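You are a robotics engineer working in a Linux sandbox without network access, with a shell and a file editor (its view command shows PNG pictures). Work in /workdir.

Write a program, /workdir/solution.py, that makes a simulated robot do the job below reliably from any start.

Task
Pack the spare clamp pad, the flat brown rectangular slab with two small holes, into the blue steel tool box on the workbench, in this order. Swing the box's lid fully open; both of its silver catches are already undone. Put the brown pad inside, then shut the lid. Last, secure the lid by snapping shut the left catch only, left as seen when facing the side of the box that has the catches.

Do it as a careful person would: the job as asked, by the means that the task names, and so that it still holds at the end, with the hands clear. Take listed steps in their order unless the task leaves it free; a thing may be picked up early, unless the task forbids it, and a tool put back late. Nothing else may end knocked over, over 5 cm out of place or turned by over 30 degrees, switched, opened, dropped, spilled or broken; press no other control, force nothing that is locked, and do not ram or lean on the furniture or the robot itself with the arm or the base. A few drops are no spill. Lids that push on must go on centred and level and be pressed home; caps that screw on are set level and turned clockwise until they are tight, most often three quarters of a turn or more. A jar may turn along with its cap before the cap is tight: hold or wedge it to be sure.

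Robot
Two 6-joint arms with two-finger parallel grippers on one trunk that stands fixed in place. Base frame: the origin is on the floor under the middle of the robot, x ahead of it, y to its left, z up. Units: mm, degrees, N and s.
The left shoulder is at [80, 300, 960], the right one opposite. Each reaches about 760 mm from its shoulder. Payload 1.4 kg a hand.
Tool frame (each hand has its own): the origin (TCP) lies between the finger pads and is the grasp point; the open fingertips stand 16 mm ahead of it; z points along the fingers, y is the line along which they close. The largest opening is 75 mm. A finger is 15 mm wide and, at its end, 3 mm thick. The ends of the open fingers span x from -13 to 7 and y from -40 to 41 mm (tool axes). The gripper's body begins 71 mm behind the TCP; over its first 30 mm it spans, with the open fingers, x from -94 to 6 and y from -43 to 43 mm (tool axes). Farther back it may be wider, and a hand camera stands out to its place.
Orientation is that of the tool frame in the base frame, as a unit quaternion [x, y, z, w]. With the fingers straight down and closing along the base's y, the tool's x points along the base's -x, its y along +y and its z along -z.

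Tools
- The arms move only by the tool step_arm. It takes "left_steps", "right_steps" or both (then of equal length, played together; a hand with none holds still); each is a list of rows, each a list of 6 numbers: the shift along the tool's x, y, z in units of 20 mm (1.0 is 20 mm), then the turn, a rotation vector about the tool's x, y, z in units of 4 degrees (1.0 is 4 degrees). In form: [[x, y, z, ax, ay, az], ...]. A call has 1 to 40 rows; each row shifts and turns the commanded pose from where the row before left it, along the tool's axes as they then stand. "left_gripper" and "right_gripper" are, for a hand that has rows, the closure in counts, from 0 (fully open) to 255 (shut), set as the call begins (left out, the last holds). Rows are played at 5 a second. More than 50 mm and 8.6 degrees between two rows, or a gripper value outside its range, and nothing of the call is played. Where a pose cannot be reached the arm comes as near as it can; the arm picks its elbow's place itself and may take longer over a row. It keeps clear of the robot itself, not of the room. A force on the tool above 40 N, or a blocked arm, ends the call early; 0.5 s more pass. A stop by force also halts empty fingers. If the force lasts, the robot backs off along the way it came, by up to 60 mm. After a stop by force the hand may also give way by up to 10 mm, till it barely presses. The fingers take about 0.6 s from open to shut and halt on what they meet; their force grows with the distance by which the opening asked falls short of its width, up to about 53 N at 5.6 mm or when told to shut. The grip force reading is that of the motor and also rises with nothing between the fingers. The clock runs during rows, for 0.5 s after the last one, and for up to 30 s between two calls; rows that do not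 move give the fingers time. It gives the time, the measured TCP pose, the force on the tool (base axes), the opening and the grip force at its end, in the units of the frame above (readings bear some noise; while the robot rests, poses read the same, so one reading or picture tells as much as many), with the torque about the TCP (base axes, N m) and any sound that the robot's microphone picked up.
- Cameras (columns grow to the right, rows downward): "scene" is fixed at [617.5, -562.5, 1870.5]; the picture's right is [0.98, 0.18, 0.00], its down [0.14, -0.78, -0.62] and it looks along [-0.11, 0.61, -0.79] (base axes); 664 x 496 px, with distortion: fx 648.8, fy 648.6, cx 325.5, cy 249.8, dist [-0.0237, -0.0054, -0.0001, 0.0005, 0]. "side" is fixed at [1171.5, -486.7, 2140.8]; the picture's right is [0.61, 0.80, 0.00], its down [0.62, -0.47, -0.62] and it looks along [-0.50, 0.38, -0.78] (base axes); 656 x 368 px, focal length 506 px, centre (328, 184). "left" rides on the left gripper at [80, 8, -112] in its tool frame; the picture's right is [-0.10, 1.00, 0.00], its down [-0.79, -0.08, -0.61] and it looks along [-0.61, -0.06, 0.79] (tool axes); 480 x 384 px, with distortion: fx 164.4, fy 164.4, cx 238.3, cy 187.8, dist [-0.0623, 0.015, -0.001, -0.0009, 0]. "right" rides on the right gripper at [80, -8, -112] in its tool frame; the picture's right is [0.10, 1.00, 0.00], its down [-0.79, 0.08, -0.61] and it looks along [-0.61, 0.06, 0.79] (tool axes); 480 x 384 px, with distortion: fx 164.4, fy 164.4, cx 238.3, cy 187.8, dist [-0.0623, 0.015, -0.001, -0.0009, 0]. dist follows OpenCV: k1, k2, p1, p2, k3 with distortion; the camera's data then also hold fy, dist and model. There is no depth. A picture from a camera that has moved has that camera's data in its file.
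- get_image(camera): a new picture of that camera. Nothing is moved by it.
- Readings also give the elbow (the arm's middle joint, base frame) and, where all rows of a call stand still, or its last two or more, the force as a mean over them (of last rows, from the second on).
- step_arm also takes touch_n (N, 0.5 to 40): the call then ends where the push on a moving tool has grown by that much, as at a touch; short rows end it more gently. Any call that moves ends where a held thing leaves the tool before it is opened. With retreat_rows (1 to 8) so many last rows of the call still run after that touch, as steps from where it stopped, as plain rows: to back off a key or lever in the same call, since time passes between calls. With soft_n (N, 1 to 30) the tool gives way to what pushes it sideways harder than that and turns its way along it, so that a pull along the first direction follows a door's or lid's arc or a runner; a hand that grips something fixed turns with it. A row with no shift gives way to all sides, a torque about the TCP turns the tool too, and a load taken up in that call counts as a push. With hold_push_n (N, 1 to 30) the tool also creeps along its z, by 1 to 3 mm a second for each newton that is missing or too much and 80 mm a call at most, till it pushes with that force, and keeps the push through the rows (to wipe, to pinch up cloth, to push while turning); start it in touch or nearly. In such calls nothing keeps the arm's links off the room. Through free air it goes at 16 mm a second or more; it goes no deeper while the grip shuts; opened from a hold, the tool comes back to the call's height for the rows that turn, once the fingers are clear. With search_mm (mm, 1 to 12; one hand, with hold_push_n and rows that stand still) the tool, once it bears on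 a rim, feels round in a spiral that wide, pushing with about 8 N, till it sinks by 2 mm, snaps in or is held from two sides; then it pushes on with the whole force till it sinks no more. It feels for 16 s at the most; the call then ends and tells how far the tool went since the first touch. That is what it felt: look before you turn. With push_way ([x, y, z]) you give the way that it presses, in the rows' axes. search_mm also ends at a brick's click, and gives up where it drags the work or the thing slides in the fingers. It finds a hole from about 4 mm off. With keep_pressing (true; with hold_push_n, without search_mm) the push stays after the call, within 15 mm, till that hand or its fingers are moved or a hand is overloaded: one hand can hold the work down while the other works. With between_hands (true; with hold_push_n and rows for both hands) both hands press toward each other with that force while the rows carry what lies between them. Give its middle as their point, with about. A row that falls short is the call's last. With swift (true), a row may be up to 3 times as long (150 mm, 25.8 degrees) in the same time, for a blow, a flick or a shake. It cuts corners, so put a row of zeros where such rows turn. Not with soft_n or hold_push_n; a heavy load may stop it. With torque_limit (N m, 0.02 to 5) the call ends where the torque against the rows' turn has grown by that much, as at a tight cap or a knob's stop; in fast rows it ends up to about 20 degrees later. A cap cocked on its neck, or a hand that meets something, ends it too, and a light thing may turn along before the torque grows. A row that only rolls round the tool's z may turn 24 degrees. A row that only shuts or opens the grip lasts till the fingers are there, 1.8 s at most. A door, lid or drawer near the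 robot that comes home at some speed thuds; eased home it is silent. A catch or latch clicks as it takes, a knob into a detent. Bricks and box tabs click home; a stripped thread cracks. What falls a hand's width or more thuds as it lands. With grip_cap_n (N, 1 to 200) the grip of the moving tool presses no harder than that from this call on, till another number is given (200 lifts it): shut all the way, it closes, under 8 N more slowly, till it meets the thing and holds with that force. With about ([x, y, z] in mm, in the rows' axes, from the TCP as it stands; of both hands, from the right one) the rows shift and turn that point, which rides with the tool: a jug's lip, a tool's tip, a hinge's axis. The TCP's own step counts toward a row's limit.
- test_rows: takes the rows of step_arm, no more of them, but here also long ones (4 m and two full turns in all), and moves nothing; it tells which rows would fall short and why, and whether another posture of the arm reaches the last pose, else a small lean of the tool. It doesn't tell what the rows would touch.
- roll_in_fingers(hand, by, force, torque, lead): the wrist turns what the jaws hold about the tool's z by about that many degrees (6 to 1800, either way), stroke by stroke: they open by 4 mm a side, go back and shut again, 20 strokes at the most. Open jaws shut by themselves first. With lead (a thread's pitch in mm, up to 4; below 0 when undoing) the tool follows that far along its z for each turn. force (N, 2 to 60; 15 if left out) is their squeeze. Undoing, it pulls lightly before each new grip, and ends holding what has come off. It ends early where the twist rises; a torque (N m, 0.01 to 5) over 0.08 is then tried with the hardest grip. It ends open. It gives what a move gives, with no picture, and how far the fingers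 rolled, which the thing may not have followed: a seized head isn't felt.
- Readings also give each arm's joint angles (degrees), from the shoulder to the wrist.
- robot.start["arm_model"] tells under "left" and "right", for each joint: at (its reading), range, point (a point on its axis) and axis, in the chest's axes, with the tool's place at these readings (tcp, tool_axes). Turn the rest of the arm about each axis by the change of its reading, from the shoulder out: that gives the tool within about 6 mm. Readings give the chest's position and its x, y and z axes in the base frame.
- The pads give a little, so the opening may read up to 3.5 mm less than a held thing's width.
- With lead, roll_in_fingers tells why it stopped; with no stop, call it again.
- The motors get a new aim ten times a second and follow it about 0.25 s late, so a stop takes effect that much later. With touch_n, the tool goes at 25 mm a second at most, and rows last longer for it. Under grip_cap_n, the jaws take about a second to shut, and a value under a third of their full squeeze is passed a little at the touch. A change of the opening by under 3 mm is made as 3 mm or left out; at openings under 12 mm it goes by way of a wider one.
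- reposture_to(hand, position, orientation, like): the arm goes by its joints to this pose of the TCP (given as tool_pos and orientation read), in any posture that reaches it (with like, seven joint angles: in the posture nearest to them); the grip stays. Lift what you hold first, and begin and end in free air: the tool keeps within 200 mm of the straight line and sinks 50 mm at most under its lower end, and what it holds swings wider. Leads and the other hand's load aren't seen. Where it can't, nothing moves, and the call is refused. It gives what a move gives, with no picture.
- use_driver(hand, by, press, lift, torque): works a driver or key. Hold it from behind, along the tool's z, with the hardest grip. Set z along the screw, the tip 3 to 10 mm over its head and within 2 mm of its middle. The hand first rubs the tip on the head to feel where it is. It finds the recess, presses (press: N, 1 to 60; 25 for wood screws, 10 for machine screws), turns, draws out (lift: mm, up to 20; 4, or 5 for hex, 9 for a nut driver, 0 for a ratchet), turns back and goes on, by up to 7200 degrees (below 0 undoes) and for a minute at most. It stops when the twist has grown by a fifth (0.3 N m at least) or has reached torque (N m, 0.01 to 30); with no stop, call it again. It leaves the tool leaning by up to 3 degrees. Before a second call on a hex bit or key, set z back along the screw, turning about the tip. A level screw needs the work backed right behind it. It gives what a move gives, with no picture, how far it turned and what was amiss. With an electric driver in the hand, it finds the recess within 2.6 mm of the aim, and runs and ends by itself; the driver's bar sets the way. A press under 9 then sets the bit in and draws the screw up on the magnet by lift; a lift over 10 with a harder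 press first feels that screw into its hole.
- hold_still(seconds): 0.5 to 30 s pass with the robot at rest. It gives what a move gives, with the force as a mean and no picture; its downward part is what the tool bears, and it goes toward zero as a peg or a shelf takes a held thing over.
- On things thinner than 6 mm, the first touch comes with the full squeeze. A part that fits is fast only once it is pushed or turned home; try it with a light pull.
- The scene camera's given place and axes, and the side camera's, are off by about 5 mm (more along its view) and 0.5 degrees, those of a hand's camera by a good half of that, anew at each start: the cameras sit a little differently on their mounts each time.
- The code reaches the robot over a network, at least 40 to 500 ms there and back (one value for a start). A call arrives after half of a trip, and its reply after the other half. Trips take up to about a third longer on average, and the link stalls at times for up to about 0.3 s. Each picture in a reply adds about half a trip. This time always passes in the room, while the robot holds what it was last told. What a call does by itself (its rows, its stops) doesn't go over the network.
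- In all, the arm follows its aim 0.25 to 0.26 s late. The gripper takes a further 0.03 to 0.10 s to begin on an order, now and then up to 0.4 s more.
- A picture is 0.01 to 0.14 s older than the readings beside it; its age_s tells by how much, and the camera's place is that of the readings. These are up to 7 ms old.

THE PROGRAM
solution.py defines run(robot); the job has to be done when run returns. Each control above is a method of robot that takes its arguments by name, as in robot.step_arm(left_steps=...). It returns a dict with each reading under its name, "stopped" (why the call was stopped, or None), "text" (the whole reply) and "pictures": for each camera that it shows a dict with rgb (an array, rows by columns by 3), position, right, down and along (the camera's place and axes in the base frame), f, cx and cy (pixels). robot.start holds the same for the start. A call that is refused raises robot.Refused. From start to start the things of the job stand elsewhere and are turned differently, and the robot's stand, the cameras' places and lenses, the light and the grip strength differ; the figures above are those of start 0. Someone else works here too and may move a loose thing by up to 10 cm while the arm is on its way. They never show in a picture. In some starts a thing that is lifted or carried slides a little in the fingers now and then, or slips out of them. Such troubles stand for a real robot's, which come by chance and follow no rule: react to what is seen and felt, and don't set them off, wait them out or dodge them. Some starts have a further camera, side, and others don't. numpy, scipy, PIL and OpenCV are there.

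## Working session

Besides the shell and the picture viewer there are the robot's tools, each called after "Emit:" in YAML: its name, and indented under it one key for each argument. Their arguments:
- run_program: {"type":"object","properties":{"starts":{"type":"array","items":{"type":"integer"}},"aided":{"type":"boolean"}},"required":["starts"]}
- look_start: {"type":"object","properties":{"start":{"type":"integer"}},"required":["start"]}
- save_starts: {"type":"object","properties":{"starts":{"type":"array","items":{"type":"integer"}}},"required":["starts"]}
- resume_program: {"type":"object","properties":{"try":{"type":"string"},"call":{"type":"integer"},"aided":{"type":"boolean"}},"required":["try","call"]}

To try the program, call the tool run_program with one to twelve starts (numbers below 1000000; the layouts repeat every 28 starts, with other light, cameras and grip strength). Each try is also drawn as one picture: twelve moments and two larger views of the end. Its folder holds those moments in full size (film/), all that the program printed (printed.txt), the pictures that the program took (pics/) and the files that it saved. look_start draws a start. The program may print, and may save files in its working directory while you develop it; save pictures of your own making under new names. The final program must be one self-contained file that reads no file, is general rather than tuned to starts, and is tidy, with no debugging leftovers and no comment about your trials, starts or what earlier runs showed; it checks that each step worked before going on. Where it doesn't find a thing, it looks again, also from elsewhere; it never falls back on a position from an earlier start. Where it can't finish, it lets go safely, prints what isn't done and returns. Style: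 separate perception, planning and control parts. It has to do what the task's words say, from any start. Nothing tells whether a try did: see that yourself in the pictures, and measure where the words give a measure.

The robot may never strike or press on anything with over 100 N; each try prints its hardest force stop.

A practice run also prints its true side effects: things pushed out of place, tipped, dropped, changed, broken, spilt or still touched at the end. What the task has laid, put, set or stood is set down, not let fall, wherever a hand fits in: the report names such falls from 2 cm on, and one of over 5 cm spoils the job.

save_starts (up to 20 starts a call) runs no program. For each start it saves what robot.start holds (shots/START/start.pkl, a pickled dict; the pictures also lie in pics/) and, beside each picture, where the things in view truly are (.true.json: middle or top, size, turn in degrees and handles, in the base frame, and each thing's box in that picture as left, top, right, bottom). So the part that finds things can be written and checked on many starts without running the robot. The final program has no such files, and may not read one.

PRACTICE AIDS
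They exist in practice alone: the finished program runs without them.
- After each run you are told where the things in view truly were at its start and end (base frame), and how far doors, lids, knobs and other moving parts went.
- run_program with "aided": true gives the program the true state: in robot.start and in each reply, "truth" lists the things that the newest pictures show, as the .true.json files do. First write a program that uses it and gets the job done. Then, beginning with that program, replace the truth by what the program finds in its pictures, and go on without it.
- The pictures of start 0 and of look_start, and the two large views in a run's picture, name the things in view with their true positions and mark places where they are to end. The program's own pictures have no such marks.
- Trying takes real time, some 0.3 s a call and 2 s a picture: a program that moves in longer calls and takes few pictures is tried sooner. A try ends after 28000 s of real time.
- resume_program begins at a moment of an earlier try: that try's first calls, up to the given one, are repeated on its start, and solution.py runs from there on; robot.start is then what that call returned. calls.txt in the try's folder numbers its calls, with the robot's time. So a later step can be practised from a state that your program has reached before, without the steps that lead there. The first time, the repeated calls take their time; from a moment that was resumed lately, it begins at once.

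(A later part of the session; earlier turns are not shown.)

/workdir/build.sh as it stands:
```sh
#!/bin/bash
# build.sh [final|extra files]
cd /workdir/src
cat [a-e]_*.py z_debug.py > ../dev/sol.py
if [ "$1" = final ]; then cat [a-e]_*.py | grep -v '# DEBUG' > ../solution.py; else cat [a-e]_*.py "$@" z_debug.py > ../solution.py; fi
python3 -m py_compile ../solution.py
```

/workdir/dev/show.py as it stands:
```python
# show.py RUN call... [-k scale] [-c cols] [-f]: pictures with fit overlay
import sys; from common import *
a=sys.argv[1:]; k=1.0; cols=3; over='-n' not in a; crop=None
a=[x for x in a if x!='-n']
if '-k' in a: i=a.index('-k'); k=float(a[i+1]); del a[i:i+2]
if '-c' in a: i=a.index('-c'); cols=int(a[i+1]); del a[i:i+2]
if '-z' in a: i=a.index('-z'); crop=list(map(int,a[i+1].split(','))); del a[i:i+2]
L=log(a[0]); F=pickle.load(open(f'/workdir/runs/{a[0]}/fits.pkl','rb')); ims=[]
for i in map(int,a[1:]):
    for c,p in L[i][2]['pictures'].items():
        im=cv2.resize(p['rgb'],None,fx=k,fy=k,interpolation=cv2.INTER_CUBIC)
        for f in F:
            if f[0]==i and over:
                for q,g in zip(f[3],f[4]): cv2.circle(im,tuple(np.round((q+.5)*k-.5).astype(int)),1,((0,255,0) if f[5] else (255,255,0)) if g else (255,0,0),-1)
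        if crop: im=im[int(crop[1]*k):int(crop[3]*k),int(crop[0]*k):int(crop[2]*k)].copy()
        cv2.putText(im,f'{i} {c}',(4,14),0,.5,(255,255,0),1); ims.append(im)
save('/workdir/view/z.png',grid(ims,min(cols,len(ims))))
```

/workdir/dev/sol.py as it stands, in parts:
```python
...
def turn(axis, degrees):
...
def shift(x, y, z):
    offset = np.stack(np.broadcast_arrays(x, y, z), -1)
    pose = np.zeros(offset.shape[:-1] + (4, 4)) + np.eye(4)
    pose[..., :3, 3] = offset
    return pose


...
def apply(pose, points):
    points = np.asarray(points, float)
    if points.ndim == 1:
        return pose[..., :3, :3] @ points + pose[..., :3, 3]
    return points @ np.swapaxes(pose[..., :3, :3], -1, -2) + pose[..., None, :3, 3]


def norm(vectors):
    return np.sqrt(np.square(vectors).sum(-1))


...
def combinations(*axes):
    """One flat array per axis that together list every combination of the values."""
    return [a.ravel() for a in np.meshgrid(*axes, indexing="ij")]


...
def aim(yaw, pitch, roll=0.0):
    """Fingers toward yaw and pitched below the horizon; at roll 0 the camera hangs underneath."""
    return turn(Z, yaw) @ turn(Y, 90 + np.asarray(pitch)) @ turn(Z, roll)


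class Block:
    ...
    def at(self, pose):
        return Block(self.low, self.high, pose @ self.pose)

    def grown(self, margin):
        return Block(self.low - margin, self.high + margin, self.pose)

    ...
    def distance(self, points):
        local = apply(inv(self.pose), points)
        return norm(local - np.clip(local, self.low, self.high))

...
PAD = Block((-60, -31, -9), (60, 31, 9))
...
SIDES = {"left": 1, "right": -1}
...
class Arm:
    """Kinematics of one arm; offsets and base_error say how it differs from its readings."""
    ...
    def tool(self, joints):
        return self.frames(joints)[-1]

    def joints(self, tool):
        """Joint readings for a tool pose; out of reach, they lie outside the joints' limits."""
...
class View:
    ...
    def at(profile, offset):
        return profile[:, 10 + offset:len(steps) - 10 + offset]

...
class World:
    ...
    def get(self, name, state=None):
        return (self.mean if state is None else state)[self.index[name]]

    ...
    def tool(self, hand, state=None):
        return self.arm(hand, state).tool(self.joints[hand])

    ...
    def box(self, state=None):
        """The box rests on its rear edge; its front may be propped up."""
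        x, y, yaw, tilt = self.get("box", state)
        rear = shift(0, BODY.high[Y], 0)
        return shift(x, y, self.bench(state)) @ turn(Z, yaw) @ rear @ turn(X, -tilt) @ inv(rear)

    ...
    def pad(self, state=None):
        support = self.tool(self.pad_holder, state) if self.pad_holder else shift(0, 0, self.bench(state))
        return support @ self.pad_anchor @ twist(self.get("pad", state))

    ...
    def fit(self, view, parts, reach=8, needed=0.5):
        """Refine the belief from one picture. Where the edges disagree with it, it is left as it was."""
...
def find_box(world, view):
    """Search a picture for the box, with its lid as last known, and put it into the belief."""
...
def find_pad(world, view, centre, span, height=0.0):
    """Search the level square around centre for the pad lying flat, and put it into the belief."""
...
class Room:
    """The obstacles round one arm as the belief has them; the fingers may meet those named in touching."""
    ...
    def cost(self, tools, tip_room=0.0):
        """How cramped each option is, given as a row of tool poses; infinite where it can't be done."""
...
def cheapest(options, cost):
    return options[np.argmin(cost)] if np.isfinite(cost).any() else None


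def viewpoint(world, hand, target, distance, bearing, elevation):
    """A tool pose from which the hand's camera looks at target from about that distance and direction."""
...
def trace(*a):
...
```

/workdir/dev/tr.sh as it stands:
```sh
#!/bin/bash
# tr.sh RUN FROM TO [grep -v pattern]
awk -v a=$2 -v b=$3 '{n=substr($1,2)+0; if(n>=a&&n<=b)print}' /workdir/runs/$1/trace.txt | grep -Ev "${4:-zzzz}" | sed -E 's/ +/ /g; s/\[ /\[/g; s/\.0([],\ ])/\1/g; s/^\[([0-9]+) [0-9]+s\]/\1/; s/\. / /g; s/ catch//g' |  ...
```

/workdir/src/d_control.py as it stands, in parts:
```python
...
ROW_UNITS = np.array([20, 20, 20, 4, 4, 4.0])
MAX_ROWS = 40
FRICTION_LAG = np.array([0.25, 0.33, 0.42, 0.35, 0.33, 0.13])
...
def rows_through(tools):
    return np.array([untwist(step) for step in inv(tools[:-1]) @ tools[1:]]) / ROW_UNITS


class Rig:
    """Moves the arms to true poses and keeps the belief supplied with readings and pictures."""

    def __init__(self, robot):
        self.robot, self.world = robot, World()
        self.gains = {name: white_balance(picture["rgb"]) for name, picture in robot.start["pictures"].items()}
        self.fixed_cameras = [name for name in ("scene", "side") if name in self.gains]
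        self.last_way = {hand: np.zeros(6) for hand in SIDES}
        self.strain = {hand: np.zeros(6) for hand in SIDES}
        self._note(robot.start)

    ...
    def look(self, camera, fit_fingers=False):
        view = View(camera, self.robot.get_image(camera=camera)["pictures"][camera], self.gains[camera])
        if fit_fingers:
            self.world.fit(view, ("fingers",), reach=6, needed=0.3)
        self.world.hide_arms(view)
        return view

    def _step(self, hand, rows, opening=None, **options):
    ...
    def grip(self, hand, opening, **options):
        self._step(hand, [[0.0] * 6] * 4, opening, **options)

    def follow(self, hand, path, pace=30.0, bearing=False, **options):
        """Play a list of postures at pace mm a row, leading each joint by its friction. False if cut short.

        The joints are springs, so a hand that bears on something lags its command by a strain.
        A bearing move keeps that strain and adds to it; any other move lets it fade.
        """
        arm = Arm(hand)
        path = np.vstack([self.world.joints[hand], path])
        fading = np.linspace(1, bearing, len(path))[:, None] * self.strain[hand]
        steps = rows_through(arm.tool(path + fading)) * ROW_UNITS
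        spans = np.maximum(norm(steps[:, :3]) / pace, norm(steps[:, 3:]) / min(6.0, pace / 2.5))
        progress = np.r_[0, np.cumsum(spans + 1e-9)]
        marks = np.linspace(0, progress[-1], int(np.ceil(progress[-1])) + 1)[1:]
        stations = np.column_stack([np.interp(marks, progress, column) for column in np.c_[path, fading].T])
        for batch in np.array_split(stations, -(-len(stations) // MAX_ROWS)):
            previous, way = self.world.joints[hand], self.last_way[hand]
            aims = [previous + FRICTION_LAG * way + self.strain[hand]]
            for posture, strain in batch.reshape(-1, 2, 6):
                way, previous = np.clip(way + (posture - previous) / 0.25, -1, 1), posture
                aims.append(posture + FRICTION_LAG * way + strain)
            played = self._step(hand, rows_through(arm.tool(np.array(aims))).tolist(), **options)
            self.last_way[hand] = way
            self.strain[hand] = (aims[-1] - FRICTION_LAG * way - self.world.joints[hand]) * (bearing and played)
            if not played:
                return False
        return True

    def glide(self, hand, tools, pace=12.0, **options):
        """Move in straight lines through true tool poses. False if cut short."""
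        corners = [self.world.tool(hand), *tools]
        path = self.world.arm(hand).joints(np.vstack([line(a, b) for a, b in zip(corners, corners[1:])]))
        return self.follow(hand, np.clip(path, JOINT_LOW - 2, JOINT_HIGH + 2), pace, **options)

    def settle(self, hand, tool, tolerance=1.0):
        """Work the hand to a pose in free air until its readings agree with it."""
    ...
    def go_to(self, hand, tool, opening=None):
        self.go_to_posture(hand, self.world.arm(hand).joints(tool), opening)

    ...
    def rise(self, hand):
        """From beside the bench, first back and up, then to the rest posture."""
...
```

Emit:
run_program:
  starts: [0,24]
  aided: true

```text
start 0: the program ran to its end; ended at 38 s after 30 calls; force stops 0; side effects: none; picture: runs/007_start0/film.png
truly, at the start (base frame, mm): tool box lid middle [655.0, 38.0, 1051.0], turned to -0.0 degrees (shut 0.0, open 100.0); spare clamp pad middle [582.0, -142.0, 909.0], turned -1.0 degrees; tool box middle [655.0, 41.0, 962.0], turned 0.0 degrees; tool box left catch middle [514.0, -65.0, 984.0], turned to 80.0 degrees (shut 0.0, open 80.0); washer middle [540.0, -360.0, 901.0], turned -90.0 degrees; washer middle [540.0, -395.0, 901.0], turned -90.0 degrees; washer middle [575.0, -360.0, 901.0], turned -90.0 degrees; washer middle [540.0, -430.0, 901.0], turned -90.0 degrees; washer middle [575.0, -395.0, 901.0], turned -90.0 degrees; right workbench drawer middle [648.0, -249.0, 778.0], slid to 0.0 (shut 0.0, open 415.0); marker pen middle [670.0, 400.0, 909.0], turned -82.0 degrees; left workbench drawer middle [648.0, 409.0, 778.0], slid to 0.0 (shut 0.0, open 415.0); bolt middle [720.0, -360.0, 909.0], turned -98.0 degrees; parts scale tare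 button middle [574.0, 625.0, 919.0], slid to -0.0 (shut 0.0, open 2.0); sponge middle [780.0, 280.0, 916.0]; measuring jug middle [700.0, -520.0, 972.0], turned 110.0 degrees
truly, at the end (base frame, mm): tool box lid middle [655.0, 38.0, 1051.0], turned to -0.0 degrees (shut 0.0, open 100.0); spare clamp pad middle [522.0, -219.0, 909.0], turned -5.0 degrees; tool box middle [655.0, 41.0, 962.0], turned 0.0 degrees; tool box left catch middle [514.0, -65.0, 984.0], turned to 80.0 degrees (shut 0.0, open 80.0); washer middle [575.0, -360.0, 901.0], turned -90.0 degrees; washer middle [540.0, -360.0, 901.0], turned -90.0 degrees; washer middle [575.0, -395.0, 901.0], turned -90.0 degrees; washer middle [540.0, -395.0, 901.0], turned -90.0 degrees; right workbench drawer middle [648.0, -249.0, 778.0], slid to 0.0 (shut 0.0, open 415.0); bolt middle [720.0, -360.0, 909.0], turned -98.0 degrees; washer middle [540.0, -430.0, 901.0], turned -90.0 degrees; bolt middle [752.0, -360.0, 909.0], turned -92.0 degrees; bolt middle [784.0, -360.0, 909.0], turned -86.0 degrees; tool box right catch middle [796.0, -65.0, 984.0], turned to 80.0 degrees (shut 0.0, open 80.0); bolt middle [816.0, -360.0, 909.0], turned -80.0 degrees; measuring jug middle [700.0, -520.0, 972.0], turned 110.0 degrees
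truly, parts that move: tool box lid turns from 0 (shut) to 100 (open) degrees: -0 at the start, -0 to -0 on the way, -0 at the end; tool box left catch turns from 0 (shut) to 80 (open) degrees: 80 at the start, 80 to 80 on the way, 80 at the end; right workbench drawer slides from 0 (shut) to 415 (open) mm: 0 at the start, 0 to 0 on the way, 0 at the end; left workbench drawer slides from 0 (shut) to 415 (open) mm: 0 at the start, 0 to 0 on the way, 0 at the end; parts scale tare button slides from 0 (shut) to 2 (open) mm: -0 at the start, -0 to -0 on the way, -0 at the end; tool box right catch turns from 0 (shut) to 80 (open) degrees: 80 at the start, 80 to 80 on the way, 80 at the end

start 24: the program ran to its end; ended at 49 s after 31 calls; force stops 0; side effects: none; picture: runs/007_start24/film.png
truly, at the start (base frame, mm): tool box lid middle [655.0, 6.0, 1061.0], turned to -0.0 degrees (shut 0.0, open 100.0); spare clamp pad middle [539.0, -120.0, 909.0], turned -164.0 degrees; tool box middle [655.0, 0.0, 972.0], turned -1.0 degrees; tool box left catch middle [512.0, -100.0, 1005.0], turned to 79.8 degrees (shut 0.0, open 80.0); washer middle [540.0, -410.0, 901.0], turned -90.0 degrees; washer middle [540.0, -445.0, 901.0], turned -90.0 degrees; washer middle [575.0, -410.0, 901.0], turned -90.0 degrees; washer middle [575.0, -445.0, 901.0], turned -90.0 degrees; washer middle [540.0, -480.0, 901.0], turned -90.0 degrees; right workbench drawer middle [648.0, -299.0, 778.0], slid to 0.0 (shut 0.0, open 415.0); marker pen middle [670.0, 350.0, 909.0], turned -82.0 degrees; left workbench drawer middle [648.0, 359.0, 778.0], slid to 0.0 (shut 0.0, open 415.0); parts scale tare button middle [574.0, 575.0, 919.0], slid to -0.0 (shut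 0.0, open 2.0); bolt middle [720.0, -410.0, 909.0], turned -98.0 degrees; bolt middle [752.0, -410.0, 909.0], turned -92.0 degrees; sponge middle [780.0, 230.0, 916.0]
truly, at the end (base frame, mm): tool box lid middle [654.0, 12.0, 1060.0], turned to -0.0 degrees (shut 0.0, open 100.0); spare clamp pad middle [546.0, -132.0, 909.0], turned -152.0 degrees; tool box middle [653.0, 7.0, 972.0], turned -4.0 degrees; tool box left catch middle [506.0, -87.0, 1004.0], turned to 80.0 degrees (shut 0.0, open 80.0); washer middle [540.0, -410.0, 901.0], turned -90.0 degrees; washer middle [575.0, -410.0, 901.0], turned -90.0 degrees; right workbench drawer middle [648.0, -299.0, 778.0], slid to 0.0 (shut 0.0, open 415.0); washer middle [540.0, -445.0, 901.0], turned -90.0 degrees; washer middle [575.0, -445.0, 901.0], turned -90.0 degrees; washer middle [540.0, -480.0, 901.0], turned -90.0 degrees; tool box right catch middle [787.0, -106.0, 1004.0], turned to 80.0 degrees (shut 0.0, open 80.0); bolt middle [720.0, -410.0, 909.0], turned -98.0 degrees; bolt middle [752.0, -410.0, 909.0], turned -92.0 degrees; bolt middle [784.0, -410.0, 909.0], turned -86.0 degrees; parts scale tare button middle [574.0, 575.0, 919.0], slid to -0.0 (shut 0.0, open 2.0); bolt middle [816.0, -410.0, 909.0], turned -80.0 degrees
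truly, parts that move: tool box lid turns from 0 (shut) to 100 (open) degrees: -0 at the start, -0 to -0 on the way, -0 at the end; tool box left catch turns from 0 (shut) to 80 (open) degrees: 79.8 at the start, 79.8 to 80 on the way, 80 at the end; right workbench drawer slides from 0 (shut) to 415 (open) mm: 0 at the start, 0 to 0 on the way, 0 at the end; left workbench drawer slides from 0 (shut) to 415 (open) mm: 0 at the start, 0 to 0 on the way, 0 at the end; parts scale tare button slides from 0 (shut) to 2 (open) mm: -0 at the start, -0 to -0 on the way, -0 at the end; tool box right catch turns from 0 (shut) to 80 (open) degrees: 80 at the start, 80 to 80 on the way, 80 at the end
```

```bash
cd /workdir; for r in 007_start0 007_start24; do dev/tr.sh $r 3 99 'fingers' | sed 's/lid -*0 left.*//; s/open.*//'; done; cd dev; python3 show.py 007_start24 3 6 8 -z 0,0,560,400
```

```text
3 TRUE box [655, 41, 962] 0 0 pad [582, -142, 909] -1 0 
3 fit scene box+lid 205/205 chi 0.19 ok box [649.5 41 0 -0.1] lid -0.00 bench 898.12
3 pad candidate scene 579.51 -142.97 0.00 0.99
3 fit scene pad 74/81 chi 0.09 ok pad [577.4 -142.8 907.3 -1 0 0 ]
4 TRUE box [655, 41, 962] 0 0 pad [582, -142, 909] -1 0 
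4 fit right box+lid 96/105 chi 1.84 ok box [651 38.6 0.2 -0.1] lid -0.00 bench 898.95
5 step right 15 [469.4 -130.3 1034.2 -134.6 29.9 -179.7] F [-8.1 -4.1 -5.6] 
6 TRUE box [655, 41, 962] 0 0 pad [582, -142, 909] -1 0 
6 fit right box+lid 72/72 chi 0.62 ok box [651.1 40 0.2 -0.2] lid -0.00 bench 900.27
6 pad candidate right 587.14 -144.01 0.00 0.79
6 fit right pad 78/78 chi 0.68 ok pad [580.9 -144 908.9 -0.9 0 -0 ]
6 cost [0.]
7 step right 8 [581.6 -148.4 965.8 -125.1 40.7 -179.8] F [0.7 0.4 0.7] 
8 TRUE box [655, 41, 962] 0 0 pad [540, -194, 909] 0 0 
8 fit right box+lid+pad 94/216 chi 7.96 REJECTED box [653.7 38.7 -0 -0.1] lid -0.00 bench 899.12 pad [581.4 -143 908.1 -0.9 -0 -0 ]
9 step right 3 [575.1 -147.3 929.3 -125.5 39 179.2] F [-3.8 -1.1 -1.6] 
10 step right 1 [579.9 -147.7 941.5 -124.8 40 -179.8] F [3.2 0.1 -0.4] 
11 step right 1 [576.7 -148.5 934.5 -125.2 39.9 179.7] F [8.1 1.2 2.3] 
12 step right 1 [578.4 -147.7 940.2 -124.8 40.2 -180 ] F [-2.4 1 -2 ] 
13 step right 2 [579.2 -146.8 923.5 -124.8 40 -179.4] F [-5.5 -0.4 0.1] 
14 step right 1 [579.6 -148.2 922.3 -125 40.4 -179.6] F [6.9 0.8 1.3] 
15 step right 1 [576.2 -145.7 919.5 -125.3 39.7 179 ] F [3.2 0.5 0.4] 
16 TRUE box [655, 41, 962] 0 0 pad [523, -215, 909] 0 0 
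17 step right 2 [578.9 -158.2 924.9 -128.2 39.4 179.8] F [7.8 1.8 -0.3] 
18 TRUE box [655, 41, 962] 0 0 pad [523, -215, 909] 0 0 
19 step right 1 [576.9 -167.5 933.5 -130.7 40.3 -179.6] F [9 1 1.5] 
20 step right 1 [578.5 -177.4 932.7 -134.3 40.2 179.7] F [9.4 2 1.4] 
21 TRUE box [655, 41, 962] 0 0 pad [523, -215, 909] 0 0 
22 step right 1 [577.6 -187.9 932.3 -136.6 39.7 -179.8] F [5.6 0.4 -0.4] 
23 step right 1 [577.4 -196.2 932 -140.3 39.9 -180 ] F [10.7 0.9 1.5] 
24 TRUE box [655, 41, 962] 0 0 pad [523, -215, 909] 0 0 
25 step right 1 [577.5 -206.2 933.7 -143.3 40 179.5] F [6.4 1.1 0.6] 
26 step right 1 [577.7 -214.5 934.9 -145.7 40.9 -179.8] F [8.3 0.6 1.9] 
27 TRUE box [655, 41, 962] 0 0 pad [522, -219, 909] -5 0 
28 step right 1 [577.5 -213 934.9 -145.9 40.9 -180 ] F [8.6 0.4 1.7] 
29 step right 4 [577.7 -214.3 974.5 -146.1 40.6 -179.8] F [-2.1 -1 -4.2] 
30 TRUE box [655, 41, 962] 0 0 pad [522, -219, 909] -5 0 
30 cpu 3.12
3 TRUE box [655, 0, 972] -1 6 pad [539, -120, 909] -164 0 
3 fit scene box+lid 156/159 chi 2.69 ok box [658.9 -4 -1.6 5.7] lid 0.00 bench 899.16
3 pad candidate scene 537.89 -124.54 7.50 0.74
3 fit scene pad 39/40 chi 2.31 ok pad [541.2 -120.1 908.6 15.5 0 -0 ]
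4 TRUE box [655, 0, 972] -1 6 pad [539, -120, 909] -164 0 
4 fit right box+lid 83/109 chi 1.33 ok box [656.4 -8 -1.6 5.9] lid -0.00 bench 900.15
5 step right 11 [473.6 -172.3 1058.1 -134.9 30.2 -179.7] F [-4.5 -1.1 -3.4] 
6 TRUE box [655, 0, 972] -1 6 pad [539, -120, 909] -164 0 
6 fit right box+lid 81/83 chi 2.96 ok box [652.9 -6.9 -1.3 5.9] lid -0.00 bench 901.03
6 pad candidate right 939.92 -208.43 172.50 0.48
6 fit right pad 14/33 chi 5.09 REJECTED pad [955.6 -204.4 912 173.9 -0 0 ]
6 pad candidate right 939.92 -187.43 15.00 0.43
6 fit right pad 14/32 chi 4.04 REJECTED pad [954.5 -187.1 911.8 15.2 0 -0 ]
6 pad candidate right 960.92 -193.43 67.50 0.33
6 cost [inf]
7 step right 22 [528.7 -144.9 968.2 -124 40.3 -178.5] F [4.5 -1.1 4.1] 
8 TRUE box [655, 0, 972] -1 6 pad [539, -120, 909] -164 0 
8 fit right box+lid+pad 159/173 chi 4.56 ok box [652.1 -9 -1.4 6.1] lid -0.00 bench 899.48 pad [537 -122 908.5 16 0 -0 ]
9 step right 3 [529.8 -146.5 949.3 -124.8 41.3 -178.6] F [-3.3 -2.4 4.1] 
10 step right 1 [529 -145.3 948.1 -125 41.4 -179 ] F [-0.4 -4.4 6.3] 
11 step right 1 [528.1 -145.4 945.6 -124.8 41 -179.1] F [-3.8 -6.2 6 ] 
12 step right 1 [527.2 -145.4 943.9 -125.1 40.7 -179.4] F [0.7 -6.1 7.3] 
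13 step right 1 [521.7 -140.1 936.9 -124.9 39.6 179.4] F [-0.3 -5.6 6.4] 
14 step right 2 [525.4 -140.6 931.4 -124.6 41.6 179.7] F [1.7 -5.4 12.2] 
15 step right 1 [525.1 -140.6 930.6 -124.6 41.5 179.9] F [1.6 -5.4 13.7] 
16 step right 1 [525.5 -140.8 930 -124.5 41.4 -180 ] F [-2.8 -5.5 15.1] 
17 TRUE box [653, 7, 972] -4 6 pad [541, -120, 909] -162 0 
18 step right 2 [525.3 -142.2 930.2 -125.9 41.4 -179.7] F [-0.4 -3.4 13.5] 
19 TRUE box [653, 7, 972] -4 6 pad [541, -120, 909] -162 0 
20 step right 2 [526 -146.7 930 -129 41.8 179.9] F [-4.5 0.7 10.3] 
21 step right 3 [526.4 -152.6 929.9 -131.4 42.2 180 ] F [2.2 6.3 10.2] 
22 TRUE box [653, 7, 972] -4 6 pad [541, -120, 909] -162 0 
23 step right 3 [530.7 -185.3 929.8 -138.4 40.6 -179.7] F [1 6.4 8.9] 
24 step right 1 [527.5 -195.7 930.3 -140.1 40.4 -179 ] F [4.2 5.5 8.6] 
25 TRUE box [653, 7, 972] -4 6 pad [546, -132, 909] -152 0 
26 step right 1 [525.5 -203.2 930.3 -142.4 40.1 -179.4] F [6.5 6.3 10.7] 
27 step right 1 [523.2 -210.3 929.6 -146 40.4 179.7] F [5.7 5.3 9.9] 
28 TRUE box [653, 7, 972] -4 6 pad [546, -132, 909] -152 0 
29 step right 6 [524.5 -204.1 931.8 -144.6 41 -179.9] F [-2.9 -1.9 6.2] 
30 step right 4 [511.7 -203.8 952 -145.9 36.2 177.7] F [-6.7 -0.5 -1 ] 
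31 TRUE box [653, 7, 972] -4 6 pad [546, -132, 909] -152 0 
31 cpu 2.61
```

```bash
cd /workdir && python3 - <<'EOF'
p='src/d_control.py'; s=open(p).read()
a=s.index('    def follow('); b=s.index('    def glide(')
s=s[:a]+'''    def follow(self, hand, path, pace=30.0, bearing=False, **options):
        """Play a list of postures at up to pace mm a row, leading each joint by its friction. False if cut short.

        The joints are springs, so a hand that bears on something lags its command by a strain.
        A bearing move keeps that strain and adds to it; any other move lets it fade.
        """
        arm = Arm(hand)
        path = np.vstack([self.world.joints[hand], path])
        fading = np.linspace(1, bearing, len(path))[:, None] * self.strain[hand]
        steps = rows_through(arm.tool(path + fading)) * ROW_UNITS
        spans = np.maximum(norm(steps[:, :3]) / pace, norm(steps[:, 3:]) / min(6.0, pace / 2.5))
        progress = np.r_[0, np.cumsum(spans + 1e-9)]
        stations = np.column_stack([np.interp(eased(progress[-1]), progress, column)
                                    for column in np.c_[path, fading].T])
        for batch in np.array_split(stations, -(-len(stations) // MAX_ROWS)):
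            previous, lead = self.world.joints[hand], self.lead[hand]
            aims = [previous + lead + self.strain[hand]]
            for posture, strain in batch.reshape(-1, 2, 6):
                lead, previous = np.clip(lead + 3 * (posture - previous), -FRICTION_LAG, FRICTION_LAG), posture
                aims.append(posture + lead + strain)
            played = self._step(hand, rows_through(arm.tool(np.array(aims))).tolist(), **options)
            lag = (aims[-1] - self.world.joints[hand]) * played
            trace("lag", np.round(100 * lead), np.round(100 * (lag - lead - strain)))  # DEBUG
            self.lead[hand] = lead if bearing else np.clip(lag, -FRICTION_LAG, FRICTION_LAG)
            self.strain[hand] = (lag - lead) * bearing
            if not played:
                return False
        return True

'''+s[b:]
s=s.replace("self.last_way = ","self.lead = ")
s=s.replace('''class Rig:''','''def eased(length):
    """Marks at most 1 apart along a way of that length, closer together at its start and its end."""
    count = int(np.ceil(length)) + 3
    steps = np.minimum(1, np.minimum(np.arange(1, count + 1) / 2, (np.arange(count, 0, -1) / 4) ** 1.5))
    return np.cumsum(steps) * length / steps.sum()


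class Rig:''')
open(p,'w').write(s)
EOF
cat > src/p4.py <<'EOF'

def run(robot):
    rig=Rig(robot); w=rig.world; h='right'
    for s in SIDES: rig.rise(s)
    v=rig.look('scene'); find_box(w,v); find_pad(w,v,w.box()[:3,3],520)
    w.fit(rig.look(h,True),('box','lid'),reach=26)
    rig.go_to(h,viewpoint(w,h,apply(w.box(),(-100,-100,0)),300,45,40)); v=rig.look(h,True); w.fit(v,('box','lid'),reach=16); w.fit(v,('pad',))
    for k in range(3):
        x,y,yaw,pitch=combinations(np.arange(-45,46,10),np.arange(-15,16,10),np.arange(-30,90,10),(45,55,65))
        T=shift(*apply(w.pad(),np.c_[x,y,0*x+9]).T)@aim(yaw,pitch)@shift(-6,0,-14)
        on=np.max([PAD.grown(np.array([-8,-8,9])).at(w.pad()).distance(apply(T,(6,s*15,14))) for s in (-1,1)],0)
        c=Room(w,h,28,touching=['pad']).cost(T[:,None],3)+np.where(on>0,np.inf,0)+(x/50)**2+(y/50)**2
        G=cheapest(T,c); trace('G',G,c.min()); at=lambda dy,dz,yaw=0: shift(*(G[:3,3]+[0,dy,dz]))@turn(Z,yaw)@shift(*-G[:3,3])@G
        rig.go_to(h,at(0,25),28); rig.settle(h,at(0,25)); rig.grip(h,28); p=w.pad()[:3,3]
        find_pad(w,rig.look('scene'),p,200) if not w.fit(rig.look(h),('pad',)) else 0
        if norm(p-w.pad()[:3,3])<5: break
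    rig.settle(h,at(0,4))
    for k in range(4 if w.get('box')[3]>2 else 2): rig.glide(h,[at(0,-18)],bearing=True)
    rig.look(h)
    for k in range(1,8):
        rig.glide(h,[at(-10*k,-2,-3*k)],bearing=True)
        if k%2: rig.look(h)
    rig.glide(h,[w.tool(h)]); rig.glide(h,[shift(0,0,40)@w.tool(h)]); rig.look(h)
EOF
./build.sh p4.py
```

```text
(no output)
```

Emit:
run_program:
  starts: [0,24]
  aided: true

```text
start 0: the program ran to its end; ended at 64 s after 38 calls; force stops 0; side effects: none; picture: runs/008_start0/film.png
truly, at the start (base frame, mm): tool box lid middle [655.0, 38.0, 1051.0], turned to -0.0 degrees (shut 0.0, open 100.0); spare clamp pad middle [582.0, -142.0, 909.0], turned -1.0 degrees; tool box middle [655.0, 41.0, 962.0], turned 0.0 degrees; tool box left catch middle [514.0, -65.0, 984.0], turned to 80.0 degrees (shut 0.0, open 80.0); washer middle [540.0, -360.0, 901.0], turned -90.0 degrees; washer middle [540.0, -395.0, 901.0], turned -90.0 degrees; washer middle [575.0, -360.0, 901.0], turned -90.0 degrees; washer middle [540.0, -430.0, 901.0], turned -90.0 degrees; washer middle [575.0, -395.0, 901.0], turned -90.0 degrees; right workbench drawer middle [648.0, -249.0, 778.0], slid to 0.0 (shut 0.0, open 415.0); marker pen middle [670.0, 400.0, 909.0], turned -82.0 degrees; left workbench drawer middle [648.0, 409.0, 778.0], slid to 0.0 (shut 0.0, open 415.0); bolt middle [720.0, -360.0, 909.0], turned -98.0 degrees; parts scale tare button middle [574.0, 625.0, 919.0], slid to -0.0 (shut 0.0, open 2.0); sponge middle [780.0, 280.0, 916.0]; measuring jug middle [700.0, -520.0, 972.0], turned 110.0 degrees
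truly, at the end (base frame, mm): tool box lid middle [655.0, 38.0, 1051.0], turned to -0.0 degrees (shut 0.0, open 100.0); spare clamp pad middle [530.0, -200.0, 909.0], turned -2.0 degrees; tool box middle [655.0, 41.0, 962.0], turned 0.0 degrees; tool box left catch middle [514.0, -65.0, 984.0], turned to 80.0 degrees (shut 0.0, open 80.0); washer middle [540.0, -360.0, 901.0], turned -90.0 degrees; washer middle [575.0, -360.0, 901.0], turned -90.0 degrees; washer middle [540.0, -395.0, 901.0], turned -90.0 degrees; washer middle [575.0, -395.0, 901.0], turned -90.0 degrees; washer middle [540.0, -430.0, 901.0], turned -90.0 degrees; right workbench drawer middle [648.0, -249.0, 778.0], slid to 0.0 (shut 0.0, open 415.0); bolt middle [720.0, -360.0, 909.0], turned -98.0 degrees; bolt middle [752.0, -360.0, 909.0], turned -92.0 degrees; bolt middle [784.0, -360.0, 909.0], turned -86.0 degrees; measuring jug middle [700.0, -520.0, 972.0], turned 110.0 degrees; bolt middle [816.0, -360.0, 909.0], turned -80.0 degrees; tool box right catch middle [796.0, -65.0, 984.0], turned to 80.0 degrees (shut 0.0, open 80.0)
truly, parts that move: tool box lid turns from 0 (shut) to 100 (open) degrees: -0 at the start, -0 to -0 on the way, -0 at the end; tool box left catch turns from 0 (shut) to 80 (open) degrees: 80 at the start, 80 to 80 on the way, 80 at the end; right workbench drawer slides from 0 (shut) to 415 (open) mm: 0 at the start, 0 to 0 on the way, 0 at the end; left workbench drawer slides from 0 (shut) to 415 (open) mm: 0 at the start, 0 to 0 on the way, 0 at the end; parts scale tare button slides from 0 (shut) to 2 (open) mm: -0 at the start, -0 to -0 on the way, -0 at the end; tool box right catch turns from 0 (shut) to 80 (open) degrees: 80 at the start, 80 to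 80 on the way, 80 at the end

start 24: the program ran to its end; ended at 65 s after 34 calls; force stops 0; side effects: none; picture: runs/008_start24/film.png
truly, at the start (base frame, mm): tool box lid middle [655.0, 6.0, 1061.0], turned to -0.0 degrees (shut 0.0, open 100.0); spare clamp pad middle [539.0, -120.0, 909.0], turned -164.0 degrees; tool box middle [655.0, 0.0, 972.0], turned -1.0 degrees; tool box left catch middle [512.0, -100.0, 1005.0], turned to 79.8 degrees (shut 0.0, open 80.0); washer middle [540.0, -410.0, 901.0], turned -90.0 degrees; washer middle [540.0, -445.0, 901.0], turned -90.0 degrees; washer middle [575.0, -410.0, 901.0], turned -90.0 degrees; washer middle [575.0, -445.0, 901.0], turned -90.0 degrees; washer middle [540.0, -480.0, 901.0], turned -90.0 degrees; right workbench drawer middle [648.0, -299.0, 778.0], slid to 0.0 (shut 0.0, open 415.0); marker pen middle [670.0, 350.0, 909.0], turned -82.0 degrees; left workbench drawer middle [648.0, 359.0, 778.0], slid to 0.0 (shut 0.0, open 415.0); parts scale tare button middle [574.0, 575.0, 919.0], slid to -0.0 (shut 0.0, open 2.0); bolt middle [720.0, -410.0, 909.0], turned -98.0 degrees; bolt middle [752.0, -410.0, 909.0], turned -92.0 degrees; sponge middle [780.0, 230.0, 916.0]
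truly, at the end (base frame, mm): tool box lid middle [655.0, 5.0, 1061.0], turned to -0.0 degrees (shut 0.0, open 100.0); spare clamp pad middle [540.0, -132.0, 909.0], turned -158.0 degrees; tool box middle [655.0, -1.0, 972.0], turned -1.0 degrees; tool box left catch middle [512.0, -101.0, 1004.0], turned to 80.0 degrees (shut 0.0, open 80.0); washer middle [540.0, -410.0, 901.0], turned -90.0 degrees; washer middle [575.0, -410.0, 901.0], turned -90.0 degrees; right workbench drawer middle [648.0, -299.0, 778.0], slid to 0.0 (shut 0.0, open 415.0); washer middle [540.0, -445.0, 901.0], turned -90.0 degrees; washer middle [575.0, -445.0, 901.0], turned -90.0 degrees; washer middle [540.0, -480.0, 901.0], turned -90.0 degrees; bolt middle [720.0, -410.0, 909.0], turned -98.0 degrees; tool box right catch middle [793.0, -108.0, 1004.0], turned to 80.0 degrees (shut 0.0, open 80.0); bolt middle [752.0, -410.0, 909.0], turned -92.0 degrees; bolt middle [784.0, -410.0, 909.0], turned -86.0 degrees; parts scale tare button middle [574.0, 575.0, 919.0], slid to -0.0 (shut 0.0, open 2.0); bolt middle [816.0, -410.0, 909.0], turned -80.0 degrees
truly, parts that move: tool box lid turns from 0 (shut) to 100 (open) degrees: -0 at the start, -0 to -0 on the way, -0 at the end; tool box left catch turns from 0 (shut) to 80 (open) degrees: 79.8 at the start, 79.8 to 80 on the way, 80 at the end; right workbench drawer slides from 0 (shut) to 415 (open) mm: 0 at the start, 0 to 0 on the way, 0 at the end; left workbench drawer slides from 0 (shut) to 415 (open) mm: 0 at the start, 0 to 0 on the way, 0 at the end; parts scale tare button slides from 0 (shut) to 2 (open) mm: -0 at the start, -0 to -0 on the way, -0 at the end; tool box right catch turns from 0 (shut) to 80 (open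) degrees: 80 at the start, 80 to 80 on the way, 80 at the end
```

```bash
cd /workdir; for r in 008_start0 008_start24; do dev/tr.sh $r 7 99 'fingers|lag' | sed 's/lid -*0 left.*//; s/open.*//; s/step right//'; done; dev/tr.sh 008_start0 0 20 | grep lag
```

```text
7  16 [568.7 -150.1 959 -169.6 45.3 -179.7] F [-6.7 -2.9 -0.9] 
8  4 [567.4 -151.4 957 -169.8 44.9 -179.8] F [0.9 0.2 1.7] 
9  4 [567.3 -151.5 956.8 -169.8 44.9 -179.8] F [1.2 0.5 1.3] 
10 TRUE box [655, 41, 962] 0 0 pad [529, -200, 909] -3 0 
10 fit right pad 3/114 chi 0.69 REJECTED pad [578.3 -145.2 909 -1 0 0 ]
11 TRUE box [655, 41, 962] 0 0 pad [529, -200, 909] -3 0 
11 pad candidate scene 528.32 -203.87 0.00 0.75
11 fit scene pad 68/81 chi 0.26 ok pad [525.9 -203.4 908.9 -2.6 -0 0 ]
11 G [515.8 -205.4 932 150 45 -180 ] 0.02
12  12 [512.8 -206 956.8 150.3 44.8 -179.7] F [-0.7 -0.3 2.2] 
13  4 [515.6 -206 953.2 150.4 44.7 -179.5] F [-6.5 -1.8 -1.4] 
14  4 [516.7 -204.4 957.2 150.2 44.8 -179.8] F [-4.4 -3.3 -1.1] 
15  4 [517.4 -204.8 955.3 149.9 45.1 179.7] F [3.4 1.3 1.2] 
16  4 [516.2 -205.5 955.1 150.1 44.8 -179.9] F [-4.6 -1.4 -2 ] 
17  4 [515.4 -205.4 956.2 150.4 44.9 -179.3] F [4.7 2 -0.4] 
18  4 [515.4 -205.6 956.1 150.4 44.9 -179.3] F [1.7 0.6 -0.2] 
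19 TRUE box [655, 41, 962] 0 0 pad [529, -200, 909] -3 0 
19 fit right pad 115/115 chi 2.16 ok pad [526.2 -203.1 909.7 -2.7 0 0 ]
20  5 [516.7 -205.9 943.3 149.3 45.6 179.5] F [-0.6 -0.6 1.6] 
21  4 [516.3 -205.7 935.9 149.9 45.3 179.8] F [-0.6 0.9 1.7] 
22  5 [529.4 -203.7 933.3 146 48.5 175.1] F [0.5 0.8 5.1] 
23  5 [526.4 -204.2 931.8 147.3 48.4 176.8] F [-1.8 0.2 7.4] 
24 TRUE box [655, 41, 962] 0 0 pad [530, -200, 909] -2 0 
25  5 [519.2 -215.2 931.8 146.9 45.5 -179.9] F [-2.3 -0.8 5.9] 
26 TRUE box [655, 41, 962] 0 0 pad [530, -200, 909] -2 0 
27  4 [517.9 -225.8 932.1 143.1 45.5 179.3] F [3.3 2.5 7.9] 
28  4 [517.3 -232.4 931.6 140.1 44.7 178.4] F [-0.6 0.1 8.6] 
29 TRUE box [655, 41, 962] 0 0 pad [530, -200, 909] -2 0 
30  5 [515.7 -246 931.7 137.3 45.3 179.6] F [-1.4 -0.9 7.8] 
31  4 [503.6 -257.9 916.3 139 42.9 -175 ] F [-2 -0.4 6 ] 
32 TRUE box [655, 41, 962] 0 0 pad [530, -200, 909] -2 0 
33  5 [504.1 -258.6 917.2 135.6 41.6 -177.1] F [0.1 2.6 2.6] 
34  6 [508.5 -280.5 919.1 130.3 43.6 -177.2] F [-1.5 -0.8 0.3] 
35 TRUE box [655, 41, 962] 0 0 pad [530, -200, 909] -2 0 
36  4 [510.4 -281.1 919.6 129.7 44 -177.7] F [-2.2 -1 0.9] 
37  7 [510.6 -282 951.8 130.1 43.8 -177.2] F [-0.9 -0.7 -2.4] 
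38 TRUE box [655, 41, 962] 0 0 pad [530, -200, 909] -2 0 
38 cpu 3.30
7  20 [538.5 -139.8 956.8 -99.6 44.6 -179.3] F [5.1 -0.5 3.4] 
8  4 [534.3 -140.3 949.9 -101.4 44.5 178.2] F [-4.4 -0.6 -0.6] 
9  4 [538 -137.2 957 -99.9 45.2 179.7] F [-0.9 -0.2 -1 ] 
10  4 [539.2 -138.8 954.9 -100.1 45.2 179.9] F [2 0.1 -0.3] 
11  4 [534.8 -138.6 952.9 -100.2 45 179.5] F [4.1 0.7 -0.7] 
12  4 [535.6 -139.5 958.3 -100.1 45 179.7] F [-2.4 -0.7 -1.9] 
13  4 [535.7 -139.5 958.4 -100.1 45 179.7] F [-3.4 0.2 -1.9] 
14 TRUE box [655, 0, 972] -1 6 pad [539, -120, 909] -164 0 
14 fit right pad 81/90 chi 5.17 ok pad [538.5 -118.6 910.1 15.8 0 0 ]
15  5 [536.2 -138.8 935.7 -100.4 44.6 179.7] F [2.8 0.1 1.3] 
16  5 [545 -134.2 932.4 -96.1 48.2 -175.8] F [3.2 -0.6 4.8] 
17  5 [543.7 -132.5 930.8 -95.8 47.6 -175.6] F [-0.9 -1.2 6.2] 
18  5 [543 -135 929.8 -97 46.9 -176.4] F [-2.3 -0.5 9.3] 
19  5 [542.7 -135.2 928.7 -97.7 46.7 -177.1] F [-4.2 -0.8 11.5] 
20 TRUE box [655, 0, 972] -1 6 pad [539, -120, 909] -164 0 
21  5 [540.5 -139.5 929.6 -100.2 46.4 -178.3] F [2.6 2 10.3] 
22 TRUE box [655, 0, 972] -1 6 pad [539, -120, 909] -164 0 
23  5 [538.5 -143.6 929.9 -104.7 46.9 179.9] F [4.6 6.4 10.3] 
24  6 [540.5 -178.7 930.4 -111.1 44.9 179.7] F [5.3 4.8 11.3] 
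25 TRUE box [655, -1, 972] -1 6 pad [540, -131, 909] -158 0 
26  4 [539.3 -179.1 930.5 -110.9 44.8 -178.9] F [6 2.1 10.7] 
27  4 [536.5 -184.3 930.1 -114.8 45.3 -179.9] F [6.4 5.1 10.5] 
28 TRUE box [655, -1, 972] -1 6 pad [540, -132, 909] -158 0 
29  5 [522.9 -208.7 914.3 -120.7 41.3 176.8] F [-1.4 3.1 7.4] 
30  5 [524.7 -208.6 915.3 -123.5 42.6 176.1] F [-0.3 4 5.3] 
31 TRUE box [655, -1, 972] -1 6 pad [540, -132, 909] -158 0 
32  8 [525.4 -208.6 917.7 -123.4 43.5 176.1] F [-0.2 -0.7 -0.7] 
33  7 [524.7 -208.2 954.1 -123.4 43.3 175.9] F [-5.3 0.4 -3.6] 
34 TRUE box [655, -1, 972] -1 6 pad [540, -132, 909] -158 0 
34 cpu 2.07
1 lag [-25 -33 -42 -35 -33 -13.] [33 -8 -14 31 45 4.]
2 lag [-25 -33 -42 -35 -33 -13.] [42 -18 37 -36 41 19.]
5 lag [25 33 -42 35 33 1.] [-11 25 40 -31 -82 5.]
7 lag [25 33 42 35 -33 -13.] [-9 -3 38 -9 -15 21.]
8 lag [-12 19 42 1 -33 13.] [3 4 -0 -13 -4 14.]
12 lag [25 33 42 35 33 13.] [-5 46 -59 -15 -0 2.]
13 lag [3 33 -42 -23 32 13.] [6 -36 -23 20 1 10.]
14 lag [25 -33 -42 35 33 13.] [-4 -40 69 -52 10 2.]
15 lag [7 -33 42 -35 33 13.] [4 -24 -14 64 14 8.]
16 lag [23 -33 -16 35 33 13.] [6 -27 2 8 10 -1.]
17 lag [25 -33 -10 35 33 8.] [-14 -31 34 -48 -37 -3.]
20 lag [-25 33 42 -35 -33 -13.] [-1 55 62 -62 -35 -20.]
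```

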